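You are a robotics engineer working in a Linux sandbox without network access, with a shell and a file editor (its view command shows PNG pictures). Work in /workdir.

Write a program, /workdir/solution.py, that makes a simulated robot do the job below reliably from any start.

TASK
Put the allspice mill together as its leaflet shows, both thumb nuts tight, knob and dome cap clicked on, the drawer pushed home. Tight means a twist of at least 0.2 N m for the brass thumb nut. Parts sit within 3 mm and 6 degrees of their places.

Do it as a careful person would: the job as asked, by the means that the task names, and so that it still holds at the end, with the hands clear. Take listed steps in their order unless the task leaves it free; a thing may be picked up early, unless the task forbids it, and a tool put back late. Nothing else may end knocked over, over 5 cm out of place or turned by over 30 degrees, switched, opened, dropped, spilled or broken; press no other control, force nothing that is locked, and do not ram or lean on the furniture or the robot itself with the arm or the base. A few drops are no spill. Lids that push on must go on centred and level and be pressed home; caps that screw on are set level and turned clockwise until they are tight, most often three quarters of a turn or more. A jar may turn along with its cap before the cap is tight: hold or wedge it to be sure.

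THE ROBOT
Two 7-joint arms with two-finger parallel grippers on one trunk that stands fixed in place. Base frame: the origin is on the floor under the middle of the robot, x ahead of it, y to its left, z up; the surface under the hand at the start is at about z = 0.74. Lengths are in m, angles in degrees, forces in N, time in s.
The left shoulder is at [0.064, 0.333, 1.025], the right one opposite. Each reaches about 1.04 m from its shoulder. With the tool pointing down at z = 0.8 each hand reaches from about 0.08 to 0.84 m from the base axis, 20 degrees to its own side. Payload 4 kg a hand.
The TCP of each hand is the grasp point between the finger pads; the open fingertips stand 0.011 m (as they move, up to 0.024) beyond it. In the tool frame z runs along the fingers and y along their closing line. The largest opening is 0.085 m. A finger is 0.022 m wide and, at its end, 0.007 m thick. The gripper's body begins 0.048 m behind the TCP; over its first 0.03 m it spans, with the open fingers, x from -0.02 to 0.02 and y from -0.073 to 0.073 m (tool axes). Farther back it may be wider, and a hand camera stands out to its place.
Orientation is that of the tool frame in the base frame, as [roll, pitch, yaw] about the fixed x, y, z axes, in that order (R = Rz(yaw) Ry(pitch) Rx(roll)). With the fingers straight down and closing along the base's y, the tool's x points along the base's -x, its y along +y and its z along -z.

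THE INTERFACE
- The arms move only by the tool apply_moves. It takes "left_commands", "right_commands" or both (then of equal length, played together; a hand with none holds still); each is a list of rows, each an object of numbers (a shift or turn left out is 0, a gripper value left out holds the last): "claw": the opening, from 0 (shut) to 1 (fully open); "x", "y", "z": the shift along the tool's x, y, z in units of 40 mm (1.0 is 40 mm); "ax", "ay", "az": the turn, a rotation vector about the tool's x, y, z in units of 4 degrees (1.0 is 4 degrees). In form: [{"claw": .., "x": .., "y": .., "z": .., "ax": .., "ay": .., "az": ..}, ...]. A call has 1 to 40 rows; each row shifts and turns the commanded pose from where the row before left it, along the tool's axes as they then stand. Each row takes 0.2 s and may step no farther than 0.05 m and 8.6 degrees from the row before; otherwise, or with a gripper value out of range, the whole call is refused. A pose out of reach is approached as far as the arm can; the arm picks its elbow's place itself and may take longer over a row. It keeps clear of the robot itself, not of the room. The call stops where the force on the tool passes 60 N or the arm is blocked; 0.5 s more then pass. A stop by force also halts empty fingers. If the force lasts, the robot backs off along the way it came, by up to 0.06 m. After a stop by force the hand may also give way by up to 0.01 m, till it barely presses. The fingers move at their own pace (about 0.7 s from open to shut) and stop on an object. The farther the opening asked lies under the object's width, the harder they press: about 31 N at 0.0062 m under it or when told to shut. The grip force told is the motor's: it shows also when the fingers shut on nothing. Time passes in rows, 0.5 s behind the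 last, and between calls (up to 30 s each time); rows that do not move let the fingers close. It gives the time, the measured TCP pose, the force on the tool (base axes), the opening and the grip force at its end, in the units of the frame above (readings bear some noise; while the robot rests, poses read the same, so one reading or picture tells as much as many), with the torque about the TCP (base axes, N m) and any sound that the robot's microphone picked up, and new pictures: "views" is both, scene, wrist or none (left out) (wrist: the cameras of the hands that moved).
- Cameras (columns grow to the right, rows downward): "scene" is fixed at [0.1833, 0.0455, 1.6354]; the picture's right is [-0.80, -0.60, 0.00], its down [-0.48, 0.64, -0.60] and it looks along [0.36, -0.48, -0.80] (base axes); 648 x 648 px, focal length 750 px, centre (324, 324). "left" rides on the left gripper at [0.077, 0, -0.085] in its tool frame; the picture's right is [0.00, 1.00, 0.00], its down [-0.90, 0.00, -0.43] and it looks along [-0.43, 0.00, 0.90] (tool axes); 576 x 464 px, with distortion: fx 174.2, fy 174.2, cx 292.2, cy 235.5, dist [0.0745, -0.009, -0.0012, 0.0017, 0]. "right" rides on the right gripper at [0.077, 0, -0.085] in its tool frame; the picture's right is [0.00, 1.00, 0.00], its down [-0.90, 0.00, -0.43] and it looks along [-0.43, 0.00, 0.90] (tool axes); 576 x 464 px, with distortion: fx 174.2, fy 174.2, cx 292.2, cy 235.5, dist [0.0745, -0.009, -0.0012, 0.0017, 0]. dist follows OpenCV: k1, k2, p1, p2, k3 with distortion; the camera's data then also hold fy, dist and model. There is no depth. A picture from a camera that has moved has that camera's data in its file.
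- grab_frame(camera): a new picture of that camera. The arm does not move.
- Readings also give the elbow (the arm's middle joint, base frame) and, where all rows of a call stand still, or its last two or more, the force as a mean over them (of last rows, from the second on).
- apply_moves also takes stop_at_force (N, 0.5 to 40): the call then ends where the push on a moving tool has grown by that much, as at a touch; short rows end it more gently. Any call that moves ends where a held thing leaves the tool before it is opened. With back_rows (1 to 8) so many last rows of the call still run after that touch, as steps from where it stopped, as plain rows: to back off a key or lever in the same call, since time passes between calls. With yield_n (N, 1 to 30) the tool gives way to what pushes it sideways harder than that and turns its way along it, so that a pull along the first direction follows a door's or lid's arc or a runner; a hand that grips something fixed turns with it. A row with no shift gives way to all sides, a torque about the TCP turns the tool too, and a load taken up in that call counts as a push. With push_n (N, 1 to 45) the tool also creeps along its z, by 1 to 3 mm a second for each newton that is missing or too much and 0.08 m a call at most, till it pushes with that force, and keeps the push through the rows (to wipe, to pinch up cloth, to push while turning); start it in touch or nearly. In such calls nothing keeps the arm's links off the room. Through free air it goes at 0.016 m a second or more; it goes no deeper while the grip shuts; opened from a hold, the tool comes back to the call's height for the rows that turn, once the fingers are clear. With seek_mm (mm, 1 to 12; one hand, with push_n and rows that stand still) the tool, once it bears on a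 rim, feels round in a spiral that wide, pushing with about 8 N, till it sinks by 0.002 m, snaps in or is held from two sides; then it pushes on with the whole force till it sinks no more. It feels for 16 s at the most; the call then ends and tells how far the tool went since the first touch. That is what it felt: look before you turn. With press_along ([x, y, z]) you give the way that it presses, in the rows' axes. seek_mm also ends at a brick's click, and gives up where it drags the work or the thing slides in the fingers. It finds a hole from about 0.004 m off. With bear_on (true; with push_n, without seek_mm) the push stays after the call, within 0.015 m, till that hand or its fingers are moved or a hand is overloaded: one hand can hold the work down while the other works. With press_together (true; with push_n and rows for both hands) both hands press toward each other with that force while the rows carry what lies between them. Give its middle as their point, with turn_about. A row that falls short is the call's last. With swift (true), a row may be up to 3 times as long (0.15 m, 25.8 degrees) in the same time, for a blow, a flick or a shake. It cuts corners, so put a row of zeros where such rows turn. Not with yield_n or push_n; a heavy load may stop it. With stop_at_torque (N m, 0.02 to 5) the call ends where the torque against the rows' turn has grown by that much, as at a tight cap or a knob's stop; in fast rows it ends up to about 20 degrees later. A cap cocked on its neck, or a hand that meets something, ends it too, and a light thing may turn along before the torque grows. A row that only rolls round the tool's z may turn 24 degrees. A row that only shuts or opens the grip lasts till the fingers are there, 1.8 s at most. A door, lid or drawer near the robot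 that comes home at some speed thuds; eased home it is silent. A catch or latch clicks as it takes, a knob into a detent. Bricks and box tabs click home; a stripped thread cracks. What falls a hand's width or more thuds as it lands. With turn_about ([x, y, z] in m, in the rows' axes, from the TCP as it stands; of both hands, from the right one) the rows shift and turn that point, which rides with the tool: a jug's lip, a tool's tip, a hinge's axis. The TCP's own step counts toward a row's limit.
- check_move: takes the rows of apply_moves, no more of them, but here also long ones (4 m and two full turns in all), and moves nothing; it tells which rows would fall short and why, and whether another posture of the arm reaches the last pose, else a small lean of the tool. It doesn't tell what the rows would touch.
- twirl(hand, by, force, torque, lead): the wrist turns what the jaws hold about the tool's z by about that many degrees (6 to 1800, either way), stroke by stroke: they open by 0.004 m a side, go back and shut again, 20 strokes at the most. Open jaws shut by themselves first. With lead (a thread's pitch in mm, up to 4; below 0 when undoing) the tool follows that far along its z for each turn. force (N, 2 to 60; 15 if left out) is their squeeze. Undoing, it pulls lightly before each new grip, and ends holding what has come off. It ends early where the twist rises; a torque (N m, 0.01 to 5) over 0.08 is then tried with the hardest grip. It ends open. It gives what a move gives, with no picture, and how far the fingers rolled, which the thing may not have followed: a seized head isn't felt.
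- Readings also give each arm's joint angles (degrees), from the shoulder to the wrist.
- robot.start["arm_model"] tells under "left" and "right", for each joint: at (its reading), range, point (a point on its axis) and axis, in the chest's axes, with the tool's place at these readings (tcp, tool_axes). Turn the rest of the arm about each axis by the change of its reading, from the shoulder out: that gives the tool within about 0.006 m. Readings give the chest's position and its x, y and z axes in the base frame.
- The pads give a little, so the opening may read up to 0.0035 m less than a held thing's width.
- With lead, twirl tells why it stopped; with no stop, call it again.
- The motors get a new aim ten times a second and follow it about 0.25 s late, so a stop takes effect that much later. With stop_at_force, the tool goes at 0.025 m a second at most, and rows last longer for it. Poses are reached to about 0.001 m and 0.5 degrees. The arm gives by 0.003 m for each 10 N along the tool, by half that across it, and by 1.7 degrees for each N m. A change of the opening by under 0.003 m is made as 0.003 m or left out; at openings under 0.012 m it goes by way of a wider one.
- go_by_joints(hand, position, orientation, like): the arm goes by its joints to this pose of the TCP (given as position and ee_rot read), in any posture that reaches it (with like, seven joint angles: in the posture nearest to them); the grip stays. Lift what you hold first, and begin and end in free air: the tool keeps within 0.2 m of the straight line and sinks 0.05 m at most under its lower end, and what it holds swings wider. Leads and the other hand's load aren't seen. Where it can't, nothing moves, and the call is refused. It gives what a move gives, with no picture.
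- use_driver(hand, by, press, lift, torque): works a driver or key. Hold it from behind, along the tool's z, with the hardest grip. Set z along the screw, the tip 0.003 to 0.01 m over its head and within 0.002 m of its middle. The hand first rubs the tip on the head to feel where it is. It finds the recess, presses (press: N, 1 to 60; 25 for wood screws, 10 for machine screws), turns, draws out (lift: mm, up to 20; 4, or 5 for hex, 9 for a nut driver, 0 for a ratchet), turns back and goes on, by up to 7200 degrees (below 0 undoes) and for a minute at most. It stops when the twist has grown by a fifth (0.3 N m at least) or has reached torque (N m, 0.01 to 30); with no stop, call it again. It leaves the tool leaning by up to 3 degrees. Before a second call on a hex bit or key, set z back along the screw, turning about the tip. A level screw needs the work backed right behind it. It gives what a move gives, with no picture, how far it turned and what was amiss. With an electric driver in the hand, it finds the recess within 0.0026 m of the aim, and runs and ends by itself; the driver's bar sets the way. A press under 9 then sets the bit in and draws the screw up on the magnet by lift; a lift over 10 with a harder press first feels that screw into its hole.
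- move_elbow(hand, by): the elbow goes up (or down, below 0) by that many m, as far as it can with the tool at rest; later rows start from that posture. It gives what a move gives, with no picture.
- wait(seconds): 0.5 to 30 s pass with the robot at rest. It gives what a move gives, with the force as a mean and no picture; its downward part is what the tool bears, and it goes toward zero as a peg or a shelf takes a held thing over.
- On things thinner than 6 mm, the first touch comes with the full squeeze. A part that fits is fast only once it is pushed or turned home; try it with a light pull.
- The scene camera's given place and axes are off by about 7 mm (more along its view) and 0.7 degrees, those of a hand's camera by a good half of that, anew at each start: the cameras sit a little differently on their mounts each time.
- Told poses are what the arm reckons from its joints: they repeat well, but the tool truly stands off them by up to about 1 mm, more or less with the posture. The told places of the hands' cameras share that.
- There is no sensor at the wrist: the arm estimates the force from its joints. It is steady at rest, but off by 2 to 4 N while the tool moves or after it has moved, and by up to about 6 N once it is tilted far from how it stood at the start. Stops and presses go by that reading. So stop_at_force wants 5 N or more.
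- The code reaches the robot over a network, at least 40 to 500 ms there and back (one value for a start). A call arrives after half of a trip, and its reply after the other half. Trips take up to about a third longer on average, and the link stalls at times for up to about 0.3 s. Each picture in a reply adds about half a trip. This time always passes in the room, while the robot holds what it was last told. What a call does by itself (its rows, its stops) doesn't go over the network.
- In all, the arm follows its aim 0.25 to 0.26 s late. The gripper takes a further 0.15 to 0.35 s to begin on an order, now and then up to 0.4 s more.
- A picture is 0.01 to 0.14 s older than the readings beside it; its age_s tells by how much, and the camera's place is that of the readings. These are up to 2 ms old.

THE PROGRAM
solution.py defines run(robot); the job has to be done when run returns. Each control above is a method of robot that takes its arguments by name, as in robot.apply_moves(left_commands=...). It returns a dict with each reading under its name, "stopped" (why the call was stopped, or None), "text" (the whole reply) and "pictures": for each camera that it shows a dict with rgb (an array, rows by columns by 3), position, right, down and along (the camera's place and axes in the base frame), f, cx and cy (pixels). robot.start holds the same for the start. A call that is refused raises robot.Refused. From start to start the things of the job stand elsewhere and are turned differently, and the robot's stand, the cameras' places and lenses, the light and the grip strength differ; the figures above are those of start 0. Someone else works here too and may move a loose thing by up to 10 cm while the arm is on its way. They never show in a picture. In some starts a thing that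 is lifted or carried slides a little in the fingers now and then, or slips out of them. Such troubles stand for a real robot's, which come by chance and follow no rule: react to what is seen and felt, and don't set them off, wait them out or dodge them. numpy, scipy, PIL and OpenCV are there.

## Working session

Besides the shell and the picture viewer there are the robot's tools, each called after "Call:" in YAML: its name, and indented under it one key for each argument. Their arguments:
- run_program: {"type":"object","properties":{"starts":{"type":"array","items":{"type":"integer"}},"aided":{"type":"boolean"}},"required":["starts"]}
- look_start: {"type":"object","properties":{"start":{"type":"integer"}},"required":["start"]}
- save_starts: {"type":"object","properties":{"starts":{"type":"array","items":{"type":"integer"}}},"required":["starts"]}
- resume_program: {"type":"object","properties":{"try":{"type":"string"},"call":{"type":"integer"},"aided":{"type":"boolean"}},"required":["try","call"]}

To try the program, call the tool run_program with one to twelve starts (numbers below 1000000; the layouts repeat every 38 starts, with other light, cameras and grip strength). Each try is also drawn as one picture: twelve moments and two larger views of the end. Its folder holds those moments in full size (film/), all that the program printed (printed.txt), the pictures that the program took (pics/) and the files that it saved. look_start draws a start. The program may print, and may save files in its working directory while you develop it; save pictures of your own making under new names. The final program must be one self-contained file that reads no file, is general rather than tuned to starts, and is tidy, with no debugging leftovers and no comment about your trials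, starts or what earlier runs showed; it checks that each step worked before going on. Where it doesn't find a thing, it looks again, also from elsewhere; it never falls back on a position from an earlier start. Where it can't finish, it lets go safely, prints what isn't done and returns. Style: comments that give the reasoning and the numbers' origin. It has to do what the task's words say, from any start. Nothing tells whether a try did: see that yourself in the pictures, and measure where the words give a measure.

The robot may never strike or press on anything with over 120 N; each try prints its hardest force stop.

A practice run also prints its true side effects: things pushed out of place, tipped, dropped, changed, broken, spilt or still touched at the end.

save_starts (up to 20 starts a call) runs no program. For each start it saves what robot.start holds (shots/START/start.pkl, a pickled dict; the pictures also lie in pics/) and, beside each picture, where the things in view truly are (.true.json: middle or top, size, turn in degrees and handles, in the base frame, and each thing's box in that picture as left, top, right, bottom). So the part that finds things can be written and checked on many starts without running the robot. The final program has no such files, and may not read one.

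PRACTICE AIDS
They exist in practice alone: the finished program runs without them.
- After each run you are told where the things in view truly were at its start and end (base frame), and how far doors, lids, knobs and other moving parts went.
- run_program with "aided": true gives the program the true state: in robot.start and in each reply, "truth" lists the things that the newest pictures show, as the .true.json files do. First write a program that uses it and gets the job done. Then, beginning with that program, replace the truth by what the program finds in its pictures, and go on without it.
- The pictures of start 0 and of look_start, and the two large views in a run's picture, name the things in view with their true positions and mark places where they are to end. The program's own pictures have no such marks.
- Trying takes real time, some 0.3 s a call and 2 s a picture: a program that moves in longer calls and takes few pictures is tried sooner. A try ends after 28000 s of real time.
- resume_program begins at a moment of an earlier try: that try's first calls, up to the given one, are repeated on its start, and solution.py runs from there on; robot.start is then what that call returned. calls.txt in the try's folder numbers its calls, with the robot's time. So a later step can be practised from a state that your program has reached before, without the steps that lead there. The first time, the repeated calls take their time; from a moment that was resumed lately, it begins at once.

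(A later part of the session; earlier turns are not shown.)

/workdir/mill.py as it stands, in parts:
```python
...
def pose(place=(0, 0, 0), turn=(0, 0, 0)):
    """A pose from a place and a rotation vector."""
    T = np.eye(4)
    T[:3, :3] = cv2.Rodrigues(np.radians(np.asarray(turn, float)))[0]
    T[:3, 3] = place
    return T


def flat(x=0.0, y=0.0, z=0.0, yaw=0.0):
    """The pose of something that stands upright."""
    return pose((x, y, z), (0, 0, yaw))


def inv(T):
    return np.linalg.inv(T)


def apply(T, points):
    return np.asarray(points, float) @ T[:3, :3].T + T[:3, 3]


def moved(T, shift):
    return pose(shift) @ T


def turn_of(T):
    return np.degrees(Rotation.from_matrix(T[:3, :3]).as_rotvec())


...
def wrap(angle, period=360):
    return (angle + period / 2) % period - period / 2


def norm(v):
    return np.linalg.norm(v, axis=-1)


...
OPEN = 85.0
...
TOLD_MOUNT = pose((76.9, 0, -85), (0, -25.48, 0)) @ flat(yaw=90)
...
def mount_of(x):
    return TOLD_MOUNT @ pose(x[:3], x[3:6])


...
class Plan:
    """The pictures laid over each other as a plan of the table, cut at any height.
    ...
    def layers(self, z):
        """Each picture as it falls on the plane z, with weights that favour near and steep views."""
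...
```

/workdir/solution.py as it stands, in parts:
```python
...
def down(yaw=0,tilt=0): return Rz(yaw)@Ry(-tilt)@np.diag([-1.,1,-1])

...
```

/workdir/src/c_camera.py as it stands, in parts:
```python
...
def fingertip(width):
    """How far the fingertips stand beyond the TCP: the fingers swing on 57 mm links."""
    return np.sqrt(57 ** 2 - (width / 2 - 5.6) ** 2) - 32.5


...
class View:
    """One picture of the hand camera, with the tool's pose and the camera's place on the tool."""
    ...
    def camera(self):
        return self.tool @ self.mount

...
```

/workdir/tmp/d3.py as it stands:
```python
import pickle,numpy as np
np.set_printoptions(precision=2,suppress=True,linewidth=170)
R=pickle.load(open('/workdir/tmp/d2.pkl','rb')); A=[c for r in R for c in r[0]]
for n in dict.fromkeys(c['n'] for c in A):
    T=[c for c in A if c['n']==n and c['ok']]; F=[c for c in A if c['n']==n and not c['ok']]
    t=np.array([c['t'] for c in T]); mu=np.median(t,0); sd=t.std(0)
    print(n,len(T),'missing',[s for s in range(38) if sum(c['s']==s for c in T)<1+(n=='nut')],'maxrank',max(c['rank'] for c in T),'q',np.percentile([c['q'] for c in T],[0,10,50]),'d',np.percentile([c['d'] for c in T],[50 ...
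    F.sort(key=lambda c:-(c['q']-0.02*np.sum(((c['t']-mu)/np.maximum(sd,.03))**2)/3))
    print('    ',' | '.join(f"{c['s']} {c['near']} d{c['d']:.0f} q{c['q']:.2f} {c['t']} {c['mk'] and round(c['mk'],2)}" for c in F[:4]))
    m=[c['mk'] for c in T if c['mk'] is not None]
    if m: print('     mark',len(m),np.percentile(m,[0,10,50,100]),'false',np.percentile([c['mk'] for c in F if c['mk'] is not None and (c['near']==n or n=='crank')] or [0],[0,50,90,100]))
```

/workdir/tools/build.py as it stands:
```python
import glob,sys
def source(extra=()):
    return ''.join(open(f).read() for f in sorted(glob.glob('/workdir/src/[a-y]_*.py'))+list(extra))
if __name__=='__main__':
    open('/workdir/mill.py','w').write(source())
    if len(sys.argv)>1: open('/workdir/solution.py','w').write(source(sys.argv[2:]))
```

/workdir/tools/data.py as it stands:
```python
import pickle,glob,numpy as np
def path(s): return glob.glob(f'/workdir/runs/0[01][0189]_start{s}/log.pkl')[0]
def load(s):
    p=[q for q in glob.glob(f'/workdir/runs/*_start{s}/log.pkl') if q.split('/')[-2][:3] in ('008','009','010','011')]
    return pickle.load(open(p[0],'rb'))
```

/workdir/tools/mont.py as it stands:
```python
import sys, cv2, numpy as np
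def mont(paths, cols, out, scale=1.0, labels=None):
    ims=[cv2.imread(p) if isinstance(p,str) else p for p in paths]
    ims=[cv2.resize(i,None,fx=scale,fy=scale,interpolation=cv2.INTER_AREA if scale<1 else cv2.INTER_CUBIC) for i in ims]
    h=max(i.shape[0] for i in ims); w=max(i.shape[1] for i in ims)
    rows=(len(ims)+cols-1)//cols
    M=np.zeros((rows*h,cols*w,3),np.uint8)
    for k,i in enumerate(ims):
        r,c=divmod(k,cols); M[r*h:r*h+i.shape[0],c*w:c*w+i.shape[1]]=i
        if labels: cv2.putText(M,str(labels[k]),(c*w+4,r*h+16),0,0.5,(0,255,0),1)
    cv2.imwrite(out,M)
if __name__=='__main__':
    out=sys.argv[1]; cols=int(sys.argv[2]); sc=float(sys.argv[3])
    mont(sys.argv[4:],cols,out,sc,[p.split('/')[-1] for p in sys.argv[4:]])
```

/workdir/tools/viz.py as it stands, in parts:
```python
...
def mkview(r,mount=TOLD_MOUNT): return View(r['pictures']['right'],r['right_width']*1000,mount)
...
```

View /workdir/tmp/a.png

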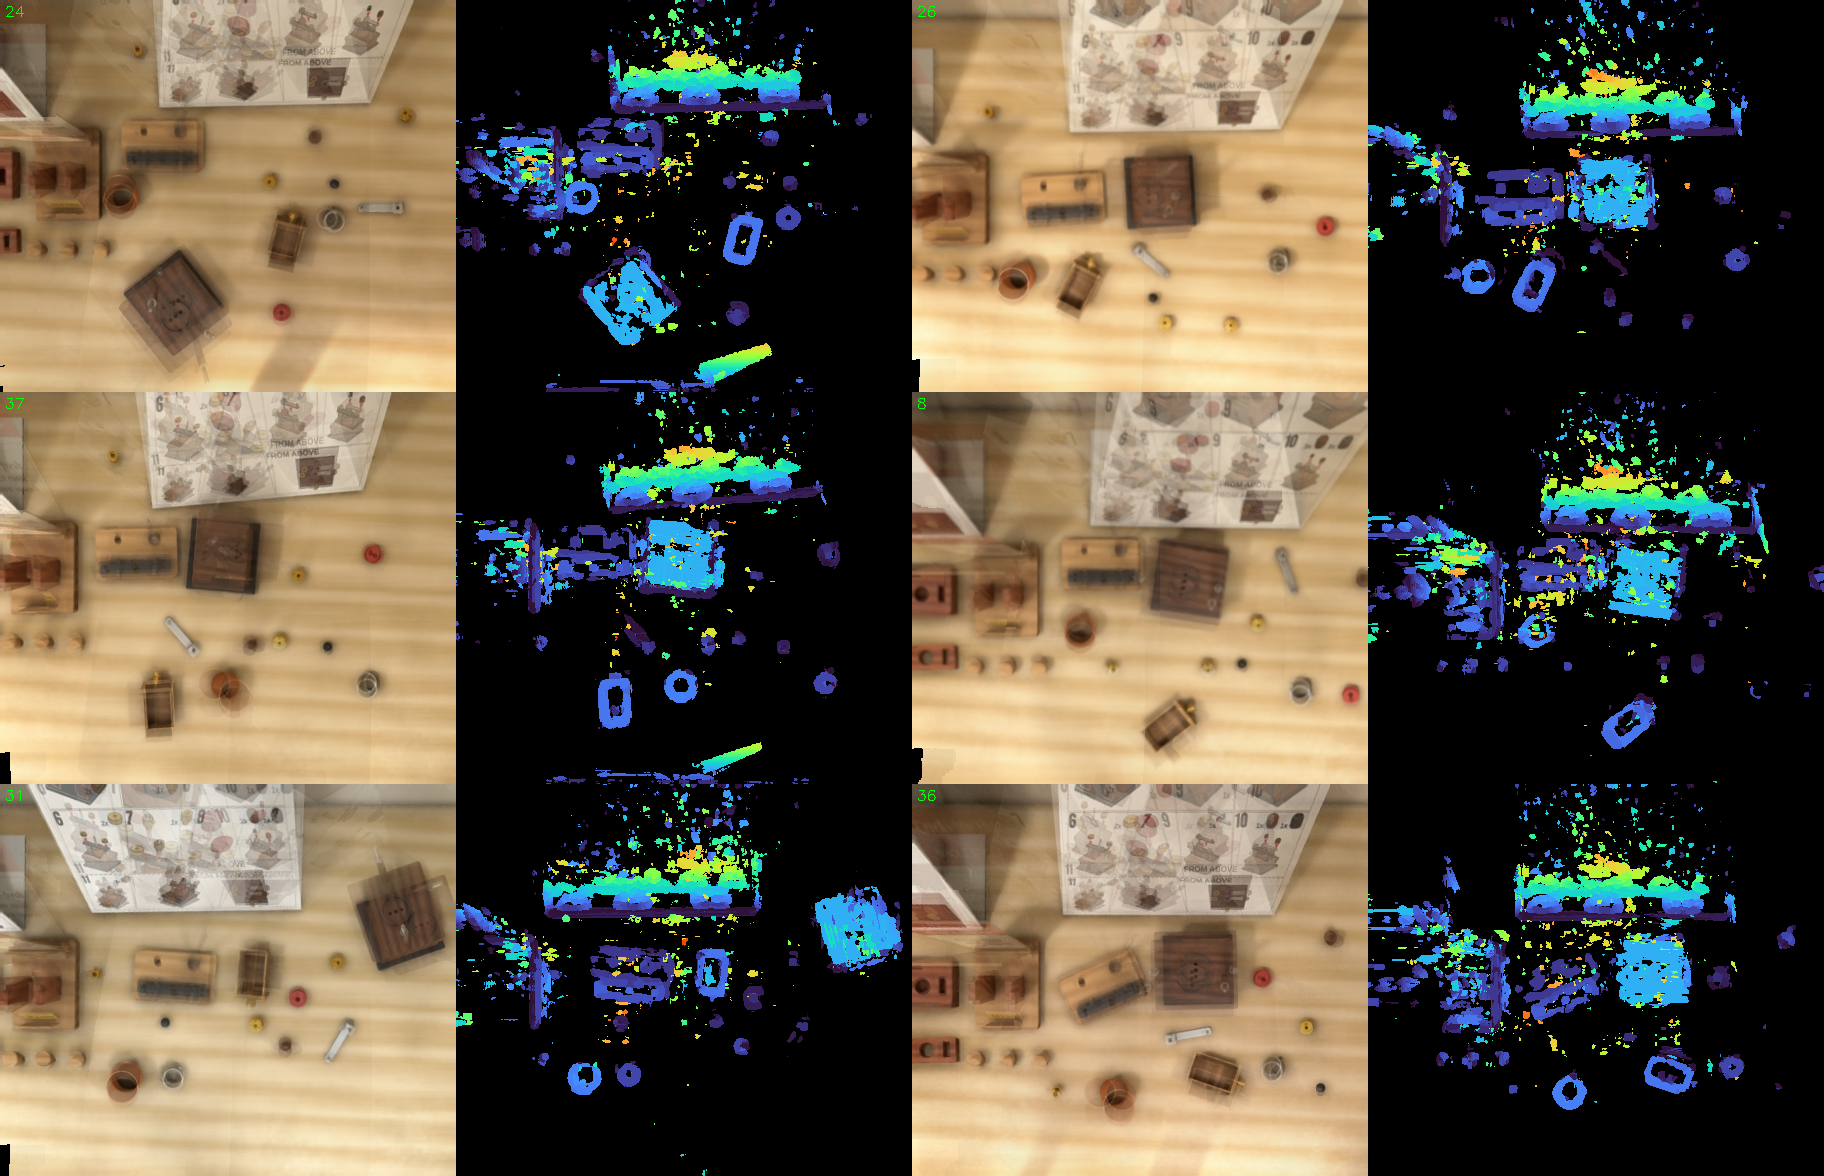

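```bash
cd /workdir; export OMP_NUM_THREADS=1 OPENBLAS_NUM_THREADS=1
cat > tmp/o2.py <<'E'
import sys; sys.path.insert(0,'/workdir/tools')
from viz import *
D=pickle.load(open('/workdir/tmp/dims.pkl','rb'))
ims=[];lab=[]
for s in range(38):
    log=load(s)[1:10]; TT={}
    for t,r in log:
        for q in r['truth']: TT[q['name']]=q
    b=TT['walnut mill box']
    if abs(wrap(b['yaw']+90))<25: continue
    print(s,b['centre'],b['yaw'],TT['mill leaflet']['centre'],TT['mill leaflet']['size'],TT['mill leaflet']['yaw'])
    V=[mkview(r,mount_of(D['S'][s]['m'])) for t,r in log]
    c=np.array(b['centre'])*1000; reg=((c[0]-200,c[0]+200),(c[1]-200,c[1]+200))
    P=Plan(V,reg); L=list(P.layers(745)); W=sum(w for r,w in L)+1e-6; o=(sum(r*w[...,None] for r,w in L)/W[...,None]).astype(np.uint8)[...,::-1].copy()
    B=flat(c[0],c[1],0,b['yaw']); q=apply(B,[(-29,-60,0),(-29,-170,0),(29,-170,0),(29,-60,0)])[:,:2]
    cv2.polylines(o,[((q-P.origin)/2).astype(np.int32)],True,(0,255,0),1)
    ims.append(np.rot90(o)[:,::-1].copy()); lab.append(s)
print(TT['mill leaflet'],TT['header sign'],TT['spindle stand'],set(TT))
mont(ims,6,'tmp/a.png',1.5,lab)
E
python3 tmp/o2.py
```

```text
3 [0.567, -0.407, 0.806] 116.0 [0.87, -0.324, 0.873] [0.42, 0.193, 0.265] -89.0
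8 [0.656, -0.444, 0.806] 82.0 [0.856, -0.457, 0.873] [0.42, 0.193, 0.265] -91.0
18 [0.624, -0.414, 0.806] 122.0 [0.868, -0.411, 0.873] [0.42, 0.193, 0.265] -87.0
19 [0.633, -0.307, 0.806] -166.0 [0.919, -0.317, 0.873] [0.42, 0.193, 0.265] -88.0
21 [0.501, -0.355, 0.806] -9.0 [0.91, -0.213, 0.873] [0.42, 0.193, 0.265] -95.0
22 [0.709, -0.316, 0.806] 93.0 [0.966, -0.289, 0.873] [0.42, 0.193, 0.265] -90.0
24 [0.436, -0.238, 0.806] 38.0 [0.916, -0.417, 0.873] [0.42, 0.193, 0.265] -89.0
25 [0.711, -0.454, 0.806] -3.0 [0.907, -0.4, 0.873] [0.42, 0.193, 0.265] -90.0
30 [0.623, -0.423, 0.806] 159.0 [0.91, -0.439, 0.873] [0.42, 0.193, 0.265] -89.0
31 [0.749, -0.69, 0.806] 19.0 [0.875, -0.28, 0.873] [0.42, 0.193, 0.265] -89.0
33 [0.446, -0.431, 0.806] 105.0 [0.92, -0.368, 0.873] [0.42, 0.193, 0.265] -87.0
{'name': 'mill leaflet', 'centre': [0.914, -0.395, 0.873], 'size': [0.42, 0.193, 0.265], 'yaw': -85.0, 'tilt': 0, 'foot_top_z': [0.74, 1.005]} {'name': 'header sign', 'centre': [0.751, 0.015, 0.83], 'size': [0.1, 0.003, 0.17], 'yaw': -90.0, 'tilt': 1, 'foot_top_z': [0.745, 0.915]} {'name': 'spindle stand', 'centre': [0.709, -0.164, 0.751], 'size': [0.156, 0.1, 0.023], 'yaw': -89.0, 'tilt': 0, 'foot_top_z': [0.74, 0.763]} {'black dome cap', 'red grind ring', 'walnut crank knob', 'spindle stand', 'brass bush', 'copper hopper', 'walnut mill box', 'top rail', 'square column', 'ring burr', 'lemongrass stalk', 'steel crank', 'cork stopper', 'rack upright', 'burr spindle', 'catch drawer', 'price sign', 'grinder housing', 'red grinder crank', 'mill leaflet', 'iron bridge', 'brass thumb nut', 'header sign'}
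```

View /workdir/tmp/a.png

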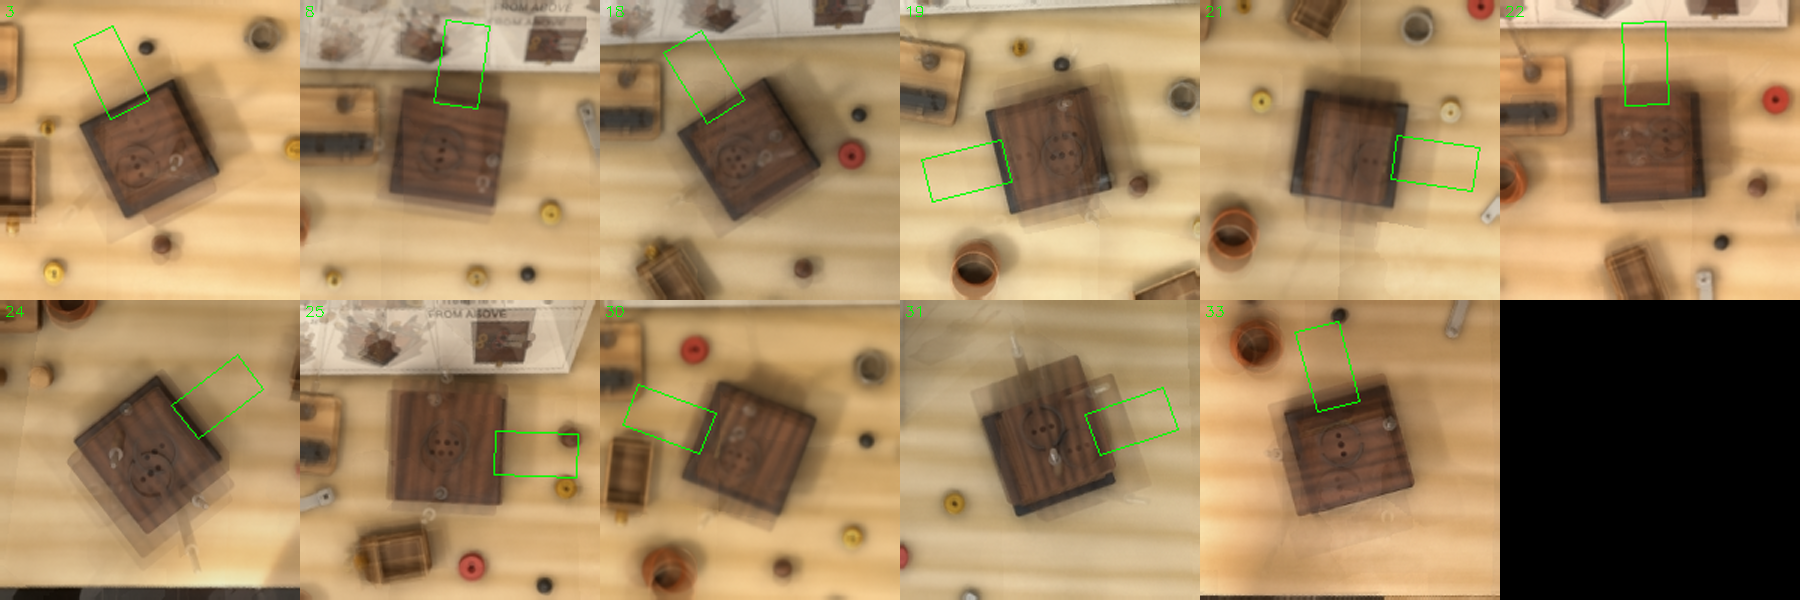

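```bash
cd /workdir
cat > src/f_hand.py <<'E'


# ---------------------------------------------------------------------------
# The arm
# ---------------------------------------------------------------------------

FINGERS_DOWN = pose(turn=(0, 180, 0))


def tool_pose(place, yaw, tilt=0.0):
    """Fingers down. At yaw 0 the camera is on the robot's side; a tilt above 0 lowers the camera."""
    return pose(place) @ flat(yaw=yaw) @ pose(turn=(0, -tilt, 0)) @ FINGERS_DOWN


def tool_angles(T):
    """Yaw and tilt of a tool pose."""
    return np.degrees(np.arctan2(-T[0, 1], T[1, 1])), np.degrees(np.arctan2(-T[2, 0], -T[2, 2]))


def between(A, B, step=45.0, turn_step=8.0):
    """Poses along the straight way from A to B; the default steps are just under a row's limits."""
    shift, turn = B[:3, 3] - A[:3, 3], turn_of(inv(A) @ B)
    n = max(int(np.ceil(max(norm(shift) / step, norm(turn) / turn_step))), 1)
    return [moved(A, shift * k / n) @ pose(turn=turn * k / n) for k in range(1, n + 1)]


def read_pose(reply, side):
    T = pose(np.asarray(reply[side + '_position']) * 1000)
    T[:3, :3] = Rotation.from_euler('xyz', reply[side + '_ee_rot'], degrees=True).as_matrix()
    return T


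def rows_through(start, poses):
    steps = [inv(A) @ B for A, B in zip([start, *poses], poses)]
    return [dict(zip(('x', 'y', 'z', 'ax', 'ay', 'az'), map(float, (*s[:3, 3] / 40, *turn_of(s) / 4)))) for s in steps]


class Hand:
    """The right hand. Every move is planned from the measured pose, so errors don't add up."""

    def __init__(self, robot):
        self.robot = robot
        self.mount, self.biases = TOLD_MOUNT, []
        joints = robot.start['arm_model']['right']
        shoulder, elbow, wrist = np.array(joints['point'])[1::2] * 1000
        self.shoulder = np.array(robot.start['chest position']) * 1000 + shoulder @ np.array(robot.start['chest axes'])
        self.length = norm(np.array(joints['tcp']) * 1000 - wrist)
        self.reach = norm(elbow - shoulder) + norm(wrist - elbow) - 15  # a little short of a straight elbow
        # The last joint is in the middle of its range at about yaw 140.
        self.yaw = 140 + robot.start['right_joint angles'][6]
        self.note(robot.start)

    def note(self, reply):
        self.reply = reply
        self.T = read_pose(reply, 'right')
        yaw, self.tilt = tool_angles(self.T)
        self.yaw += wrap(yaw - self.yaw)
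        self.width = reply['right_width'] * 1000
        self.force = np.array(reply.get('right_mean force', reply['right_ft_force']))
        self.stopped = reply.get('stopped')

    def follow(self, poses, width=None, look=False, **options):
        """Go through the poses; tells whether the arm got to the end of them."""
        rows = rows_through(self.T, poses)
        if width is not None:
            rows[0]['claw'] = float(np.clip(width / OPEN, 0, 1))
        for i in range(0, len(rows), 40):
            if look and i + 40 >= len(rows):
                options['views'] = 'wrist'
            reply = self.robot.apply_moves(right_commands=rows[i:i + 40], **options)
            for T in poses[i:i + 40]:
                self.yaw += wrap(tool_angles(T)[0] - self.yaw)
            self.note(reply)
            if self.stopped:
                return False
        return True

    def go(self, T, step=45.0, **options):
        return self.follow(between(self.T, T, step), **options)

    def grip(self, width, **options):
        return self.follow([self.T], width, **options)

    def view(self):
        """The picture from where the hand stands."""
        pictures = self.reply.get('pictures') or {}
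        picture = pictures['right'] if 'right' in pictures else self.robot.grab_frame(camera='right')['pictures']['right']
        view = View(picture, self.width, self.mount)
        # The camera's told place is the steadier reading, but lies a constant way off the arm's own.
        self.biases.append(self.T[:3, 3] - view.tool[:3, 3])
        view.tool = moved(view.tool, np.median(self.biases, axis=0))
        return view

    def spare(self, T):
        """How much farther the arm could stretch at this pose, or fold, whichever is less."""
        far = norm(T[:3, 3] - self.length * T[:3, 2] - self.shoulder)
        return min(self.reach - far, far - 270)  # the elbow's stop keeps the wrist about 245 mm from the shoulder

    def within_reach(self, T):
        """T, drawn level toward the shoulder or away from it as far as the arm needs."""
        wrist = T[:3, 3] - self.length * T[:3, 2] - self.shoulder
        level = norm(wrist[:2])
        wanted = np.clip(level, *np.sqrt(np.maximum(np.array([270, self.reach]) ** 2 - wrist[2] ** 2, 0)))
        return moved(T, (*wrist[:2] * (wanted / level - 1), 0))

    def swing(self, start, start_yaw, end, end_yaw):
        """Poses from start to end that turn from the one yaw to the other, however far that is."""
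        (_, tilt0), (_, tilt1) = tool_angles(start), tool_angles(end)
        n = int(np.ceil(max(norm(end[:3, 3] - start[:3, 3]) / 40, np.hypot(end_yaw - start_yaw, tilt1 - tilt0) / 7.5, 1)))
        poses = [start]
        for k in np.arange(1, n + 1) / n:
            T = tool_pose(start[:3, 3] + k * (end[:3, 3] - start[:3, 3]), start_yaw + k * (end_yaw - start_yaw),
                          tilt0 + k * (tilt1 - tilt0))
            poses += between(poses[-1], self.within_reach(T if k < 1 else end), 48, 8.4)
        return poses[1:]
E
cat > tmp/x1.py <<'E'


import pickle
def run(robot):
    h = Hand(robot); log = []; TT = {}
    def upd():
        for t in h.reply.get('truth') or []: TT[t['name']] = t
    def show(tag): print(tag, h.reply['clock'], np.round(h.T[:3, 3], 1), round(h.yaw, 1), round(h.tilt, 1), 'F', h.force, 'T', h.reply['right_wrist_torque'], 'w', round(h.width, 1), h.reply['right_joint angles'], h.reply['right_elbow'], h.stopped)
    def shot(tag): h.view(); upd(); log.append((tag, {k: v for k, v in h.reply.items() if k != 'text'}))
    print(h.shoulder, h.reach, h.length)
    L = read_pose(robot.start, 'left')
    robot.apply_moves(left_commands=rows_through(L, between(L, tool_pose((350, 300, 1120), 0))))
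    for r, azs in ((420, np.linspace(35, -55, 8)), (655, np.linspace(-38, 26, 9))):
        for az in azs:
            T = tool_pose(np.r_[h.shoulder[:2] + r * np.array([np.cos(np.radians(az)), np.sin(np.radians(az))]), 990], 90 + az)
            h.follow(h.swing(h.T, h.yaw, T, 90 + az), look=True); shot('survey')
    show('surveyed')
    b = TT['walnut mill box']; B = flat(b['centre'][0] * 1000, b['centre'][1] * 1000, 740, b['yaw'])
    y0 = 20 + (b['yaw'] - 20) % 90
    for yaw in (y0, y0 + 90, y0 + 180):
        T = h.within_reach(tool_pose(apply(B, (0, 0, 185)), yaw, 0) @ flat(20))
        h.follow(h.swing(h.T, h.yaw, T, yaw), look=True); shot('box')
    pickle.dump(log, open('log.pkl', 'wb'))
    if abs(wrap(b['yaw'] - 90)) < 12:
        yaw = b['yaw'] + 180
        T = tool_pose(apply(B, (0, 0, 68 + 1 + fingertip(48))), yaw)
        h.follow(h.swing(h.T, h.yaw, moved(T, (0, 0, 90)), yaw), width=66); show('above')
        h.go(moved(T, (0, 0, 12))); h.go(T, 3, stop_at_force=8); show('down')
        h.grip(36); show('gripped')
        h.follow(between(h.T, moved(h.T, (0, 0, 10)), 2) + [moved(h.T, (0, 0, 10))] * 4, stop_at_force=35, look=True); show('lifted'); upd(); print(TT['walnut mill box'])
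        h.follow(h.swing(h.T, h.yaw, moved(h.T, (-70, 0, 0)), h.yaw), stop_at_force=25, look=True); show('pulled'); upd(); print(TT['walnut mill box'])
        if not h.stopped:
            h.follow(between(h.T, h.T @ flat(yaw=90), turn_step=4), stop_at_torque=1.5, look=True); show('turned'); upd(); print(TT['walnut mill box'])
        h.go(moved(h.T, (0, 0, -10)), 2, stop_at_force=15); show('set')
        h.grip(66); h.go(moved(h.T, (0, 0, 100)), look=True); show('end')
E
python3 tools/build.py tmp/x1.py; grep -c . solution.py
```

```text
541
```

Call:
run_program:
  starts: [8,22,24,26,35,36]
  aided: true

```text
start 8: the program crashed; ended at 0 s after 0 calls; force stops 0; side effects: none; picture: runs/012_start8/film.png
truly, at the start (base frame, m): walnut mill box middle [0.656, -0.444, 0.806], turned 82.0 degrees; ring burr middle [0.435, -0.669, 0.75], turned 60.0 degrees; burr spindle middle [0.712, -0.304, 0.804], turned -90.0 degrees; copper hopper middle [0.555, -0.226, 0.763], turned 151.0 degrees; iron bridge middle [0.657, -0.269, 0.767], turned -90.0 degrees; brass bush middle [0.483, -0.289, 0.75], turned 168.0 degrees; red grind ring middle [0.426, -0.765, 0.747], turned 12.0 degrees; steel crank middle [0.671, -0.639, 0.749], turned -159.0 degrees; catch drawer middle [0.372, -0.414, 0.76], turned 38.0 degrees; brass thumb nut middle [0.483, -0.481, 0.747], turned -135.0 degrees; brass thumb nut middle [0.57, -0.578, 0.747], turned -179.0 degrees; black dome cap middle [0.487, -0.548, 0.749], turned -83.0 degrees; walnut crank knob middle [0.653, -0.788, 0.754], turned 171.0 degrees; header sign middle [0.701, -0.085, 0.83], turned -90.0 degrees; rack upright middle [0.627, -0.057, 0.782], turned -90.0 degrees; rack upright middle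 [0.627, -0.113, 0.782], turned -90.0 degrees
truly, at the end (base frame, m): walnut mill box middle [0.656, -0.444, 0.806], turned 82.0 degrees; ring burr middle [0.435, -0.669, 0.75], turned 60.0 degrees; burr spindle middle [0.712, -0.304, 0.804], turned -90.0 degrees; copper hopper middle [0.555, -0.226, 0.763], turned 151.0 degrees; iron bridge middle [0.657, -0.269, 0.767], turned -90.0 degrees; brass bush middle [0.483, -0.289, 0.75], turned 168.0 degrees; red grind ring middle [0.426, -0.765, 0.747], turned 12.0 degrees; steel crank middle [0.671, -0.639, 0.749], turned -159.0 degrees; catch drawer middle [0.372, -0.414, 0.76], turned 38.0 degrees; brass thumb nut middle [0.483, -0.481, 0.747], turned -135.0 degrees; brass thumb nut middle [0.57, -0.578, 0.747], turned -179.0 degrees; black dome cap middle [0.487, -0.548, 0.749], turned -83.0 degrees; walnut crank knob middle [0.653, -0.788, 0.754], turned 171.0 degrees; header sign middle [0.701, -0.085, 0.83], turned -90.0 degrees; rack upright middle [0.627, -0.057, 0.782], turned -90.0 degrees; rack upright middle [0.627, -0.113, 0.782], turned -90.0 degrees
Traceback (most recent call last):
KeyError: 'run'

start 22: the program crashed; ended at 0 s after 0 calls; force stops 0; side effects: none; picture: runs/012_start22/film.png
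truly, at the start (base frame, m): walnut mill box middle [0.709, -0.316, 0.806], turned 93.0 degrees; ring burr middle [0.616, -0.536, 0.75], turned -12.0 degrees; burr spindle middle [0.804, -0.162, 0.804], turned -88.0 degrees; copper hopper middle [0.664, -0.125, 0.763], turned -70.0 degrees; iron bridge middle [0.748, -0.128, 0.767], turned -88.0 degrees; brass bush middle [0.522, -0.105, 0.75], turned 88.0 degrees; red grind ring middle [0.772, -0.484, 0.747], turned 174.0 degrees; steel crank middle [0.501, -0.392, 0.749], turned -178.0 degrees; catch drawer middle [0.52, -0.298, 0.76], turned -69.0 degrees; brass thumb nut middle [0.538, -0.592, 0.747], turned -87.0 degrees; brass thumb nut middle [0.703, -0.558, 0.747], turned 18.0 degrees; black dome cap middle [0.583, -0.412, 0.749], turned -178.0 degrees; walnut crank knob middle [0.657, -0.46, 0.754], turned 71.0 degrees; cork stopper middle [0.582, 0.001, 0.752], turned -90.0 degrees; cork stopper middle [0.582, 0.063, 0.752], turned -90.0 degrees; cork stopper middle [0.582, 0.125, 0.752], turned -90.0 degrees
truly, at the end (base frame, m): walnut mill box middle [0.709, -0.316, 0.806], turned 93.0 degrees; ring burr middle [0.616, -0.536, 0.75], turned -12.0 degrees; burr spindle middle [0.804, -0.162, 0.804], turned -88.0 degrees; copper hopper middle [0.664, -0.125, 0.763], turned -70.0 degrees; iron bridge middle [0.748, -0.128, 0.767], turned -88.0 degrees; brass bush middle [0.522, -0.105, 0.75], turned 88.0 degrees; red grind ring middle [0.772, -0.484, 0.747], turned 174.0 degrees; steel crank middle [0.501, -0.392, 0.749], turned -178.0 degrees; catch drawer middle [0.52, -0.298, 0.76], turned -69.0 degrees; brass thumb nut middle [0.538, -0.592, 0.747], turned -87.0 degrees; brass thumb nut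 middle [0.703, -0.558, 0.747], turned 18.0 degrees; black dome cap middle [0.583, -0.412, 0.749], turned -178.0 degrees; walnut crank knob middle [0.657, -0.46, 0.754], turned 71.0 degrees; cork stopper middle [0.582, 0.001, 0.752], turned -90.0 degrees; cork stopper middle [0.582, 0.063, 0.752], turned -90.0 degrees; cork stopper middle [0.582, 0.125, 0.752], turned -90.0 degrees
Traceback (most recent call last):
KeyError: 'run'

start 24: the program crashed; ended at 0 s after 0 calls; force stops 0; side effects: none; picture: runs/012_start24/film.png
truly, at the start (base frame, m): walnut mill box middle [0.436, -0.238, 0.806], turned 38.0 degrees; ring burr middle [0.596, -0.555, 0.75], turned -4.0 degrees; burr spindle middle [0.765, -0.25, 0.804], turned -90.0 degrees; copper hopper middle [0.637, -0.142, 0.763], turned 178.0 degrees; iron bridge middle [0.71, -0.215, 0.767], turned -90.0 degrees; brass bush middle [0.921, -0.168, 0.75], turned 86.0 degrees; red grind ring middle [0.408, -0.454, 0.747], turned -98.0 degrees; steel crank middle [0.616, -0.652, 0.749], turned 90.0 degrees; catch drawer middle [0.562, -0.466, 0.76], turned 76.0 degrees; brass thumb nut middle [0.797, -0.702, 0.747], turned -102.0 degrees; brass thumb nut middle [0.669, -0.431, 0.747], turned -152.0 degrees; black dome cap middle [0.664, -0.559, 0.749], turned -103.0 degrees; walnut crank knob middle [0.755, -0.519, 0.754], turned -165.0 degrees; cork stopper middle [0.532, -0.099, 0.752], turned -90.0 degrees; cork stopper middle [0.532, -0.037, 0.752], turned -90.0 degrees; cork stopper middle [0.532, 0.025, 0.752], turned -90.0 degrees
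truly, at the end (base frame, m): walnut mill box middle [0.436, -0.238, 0.806], turned 38.0 degrees; ring burr middle [0.596, -0.555, 0.75], turned -4.0 degrees; burr spindle middle [0.765, -0.25, 0.804], turned -90.0 degrees; copper hopper middle [0.637, -0.142, 0.763], turned 178.0 degrees; iron bridge middle [0.71, -0.215, 0.767], turned -90.0 degrees; brass bush middle [0.921, -0.168, 0.75], turned 86.0 degrees; red grind ring middle [0.408, -0.454, 0.747], turned -98.0 degrees; steel crank middle [0.616, -0.652, 0.749], turned 90.0 degrees; catch drawer middle [0.562, -0.466, 0.76], turned 76.0 degrees; brass thumb nut middle [0.797, -0.702, 0.747], turned -102.0 degrees; brass thumb nut middle [0.669, -0.431, 0.747], turned -152.0 degrees; black dome cap middle [0.664, -0.559, 0.749], turned -103.0 degrees; walnut crank knob middle [0.755, -0.519, 0.754], turned -165.0 degrees; cork stopper middle [0.532, -0.099, 0.752], turned -90.0 degrees; cork stopper middle [0.532, -0.037, 0.752], turned -90.0 degrees; cork stopper middle [0.532, 0.025, 0.752], turned -90.0 degrees
Traceback (most recent call last):
KeyError: 'run'

start 26: the program crashed; ended at 0 s after 0 calls; force stops 0; side effects: none; picture: runs/012_start26/film.png
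truly, at the start (base frame, m): walnut mill box middle [0.647, -0.385, 0.806], turned -87.0 degrees; ring burr middle [0.511, -0.625, 0.75], turned -37.0 degrees; burr spindle middle [0.661, -0.225, 0.804], turned -87.0 degrees; copper hopper middle [0.478, -0.11, 0.763], turned 175.0 degrees; iron bridge middle [0.604, -0.194, 0.767], turned -87.0 degrees; brass bush middle [0.802, -0.049, 0.75], turned -100.0 degrees; red grind ring middle [0.578, -0.716, 0.747], turned 2.0 degrees; steel crank middle [0.509, -0.368, 0.749], turned -130.0 degrees; catch drawer middle [0.47, -0.225, 0.76], turned 63.0 degrees; brass thumb nut middle [0.382, -0.526, 0.747], turned -80.0 degrees; brass thumb nut middle [0.387, -0.398, 0.747], turned -12.0 degrees; black dome cap middle [0.436, -0.372, 0.749], turned -87.0 degrees; walnut crank knob middle [0.642, -0.599, 0.754], turned 82.0 degrees; cork stopper middle [0.482, 0.013, 0.752], turned -90.0 degrees; cork stopper middle [0.482, -0.049, 0.752], turned -90.0 degrees; cork stopper middle [0.482, 0.075, 0.752], turned -90.0 degrees
truly, at the end (base frame, m): walnut mill box middle [0.647, -0.385, 0.806], turned -87.0 degrees; ring burr middle [0.511, -0.625, 0.75], turned -37.0 degrees; burr spindle middle [0.661, -0.225, 0.804], turned -87.0 degrees; copper hopper middle [0.478, -0.11, 0.763], turned 175.0 degrees; iron bridge middle [0.604, -0.194, 0.767], turned -87.0 degrees; brass bush middle [0.802, -0.049, 0.75], turned -100.0 degrees; red grind ring middle [0.578, -0.716, 0.747], turned 2.0 degrees; steel crank middle [0.509, -0.368, 0.749], turned -130.0 degrees; catch drawer middle [0.47, -0.225, 0.76], turned 63.0 degrees; brass thumb nut middle [0.382, -0.526, 0.747], turned -80.0 degrees; brass thumb nut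 middle [0.387, -0.398, 0.747], turned -12.0 degrees; black dome cap middle [0.436, -0.372, 0.749], turned -87.0 degrees; walnut crank knob middle [0.642, -0.599, 0.754], turned 82.0 degrees; cork stopper middle [0.482, 0.013, 0.752], turned -90.0 degrees; cork stopper middle [0.482, -0.049, 0.752], turned -90.0 degrees; cork stopper middle [0.482, 0.075, 0.752], turned -90.0 degrees
Traceback (most recent call last):
KeyError: 'run'

start 35: the program crashed; ended at 0 s after 0 calls; force stops 0; side effects: none; picture: runs/012_start35/film.png
truly, at the start (base frame, m): walnut mill box middle [0.602, -0.319, 0.806], turned -95.0 degrees; ring burr middle [0.664, -0.577, 0.75], turned -2.0 degrees; burr spindle middle [0.708, -0.125, 0.804], turned -91.0 degrees; copper hopper middle [0.559, -0.098, 0.763], turned -148.0 degrees; iron bridge middle [0.653, -0.089, 0.767], turned -91.0 degrees; brass bush middle [0.418, -0.048, 0.75], turned -135.0 degrees; red grind ring middle [0.404, -0.389, 0.747], turned 73.0 degrees; steel crank middle [0.515, -0.517, 0.749], turned -176.0 degrees; catch drawer middle [0.426, -0.167, 0.76], turned 102.0 degrees; brass thumb nut middle [0.869, -0.553, 0.747], turned -27.0 degrees; brass thumb nut middle [0.417, -0.585, 0.747], turned -148.0 degrees; black dome cap middle [0.433, -0.535, 0.749], turned 142.0 degrees; walnut crank knob middle [0.631, -0.438, 0.754], turned -167.0 degrees; cork stopper middle [0.482, 0.001, 0.752], turned -90.0 degrees; cork stopper middle [0.482, 0.063, 0.752], turned -90.0 degrees; cork stopper middle [0.482, 0.125, 0.752], turned -90.0 degrees
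truly, at the end (base frame, m): walnut mill box middle [0.602, -0.319, 0.806], turned -95.0 degrees; ring burr middle [0.664, -0.577, 0.75], turned -2.0 degrees; burr spindle middle [0.708, -0.125, 0.804], turned -91.0 degrees; copper hopper middle [0.559, -0.098, 0.763], turned -148.0 degrees; iron bridge middle [0.653, -0.089, 0.767], turned -91.0 degrees; brass bush middle [0.418, -0.048, 0.75], turned -135.0 degrees; red grind ring middle [0.404, -0.389, 0.747], turned 73.0 degrees; steel crank middle [0.515, -0.517, 0.749], turned -176.0 degrees; catch drawer middle [0.426, -0.167, 0.76], turned 102.0 degrees; brass thumb nut middle [0.869, -0.553, 0.747], turned -27.0 degrees; brass thumb nut middle [0.417, -0.585, 0.747], turned -148.0 degrees; black dome cap middle [0.433, -0.535, 0.749], turned 142.0 degrees; walnut crank knob middle [0.631, -0.438, 0.754], turned -167.0 degrees; cork stopper middle [0.482, 0.001, 0.752], turned -90.0 degrees; cork stopper middle [0.482, 0.063, 0.752], turned -90.0 degrees; cork stopper middle [0.482, 0.125, 0.752], turned -90.0 degrees
Traceback (most recent call last):
KeyError: 'run'

start 36: the program crashed; ended at 0 s after 0 calls; force stops 0; side effects: none; picture: runs/012_start36/film.png
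truly, at the start (base frame, m): walnut mill box middle [0.661, -0.46, 0.806], turned -89.0 degrees; ring burr middle [0.466, -0.615, 0.75], turned -31.0 degrees; burr spindle middle [0.665, -0.292, 0.804], turned -66.0 degrees; copper hopper middle [0.417, -0.292, 0.763], turned 148.0 degrees; iron bridge middle [0.601, -0.282, 0.767], turned -66.0 degrees; brass bush middle [0.422, -0.179, 0.75], turned 31.0 degrees; red grind ring middle [0.644, -0.588, 0.747], turned 123.0 degrees; steel crank middle [0.533, -0.444, 0.749], turned -80.0 degrees; catch drawer middle [0.449, -0.499, 0.76], turned -18.0 degrees; brass thumb nut middle [0.548, -0.679, 0.747], turned -113.0 degrees; brass thumb nut middle [0.556, -0.835, 0.747], turned -100.0 degrees; black dome cap middle [0.425, -0.706, 0.749], turned 26.0 degrees; walnut crank knob middle [0.721, -0.725, 0.754], turned 0.0 degrees; header sign middle [0.701, -0.085, 0.83], turned -90.0 degrees; rack upright middle [0.627, -0.057, 0.782], turned -90.0 degrees; rack upright middle [0.627, -0.113, 0.782], turned -90.0 degrees
truly, at the end (base frame, m): walnut mill box middle [0.661, -0.46, 0.806], turned -89.0 degrees; ring burr middle [0.466, -0.615, 0.75], turned -31.0 degrees; burr spindle middle [0.665, -0.292, 0.804], turned -66.0 degrees; copper hopper middle [0.417, -0.292, 0.763], turned 148.0 degrees; iron bridge middle [0.601, -0.282, 0.767], turned -66.0 degrees; brass bush middle [0.422, -0.179, 0.75], turned 31.0 degrees; red grind ring middle [0.644, -0.588, 0.747], turned 123.0 degrees; steel crank middle [0.533, -0.444, 0.749], turned -80.0 degrees; catch drawer middle [0.449, -0.499, 0.76], turned -18.0 degrees; brass thumb nut middle [0.548, -0.679, 0.747], turned -113.0 degrees; brass thumb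 nut middle [0.556, -0.835, 0.747], turned -100.0 degrees; black dome cap middle [0.425, -0.706, 0.749], turned 26.0 degrees; walnut crank knob middle [0.721, -0.725, 0.754], turned 0.0 degrees; header sign middle [0.701, -0.085, 0.83], turned -90.0 degrees; rack upright middle [0.627, -0.057, 0.782], turned -90.0 degrees; rack upright middle [0.627, -0.113, 0.782], turned -90.0 degrees
Traceback (most recent call last):
KeyError: 'run'
```

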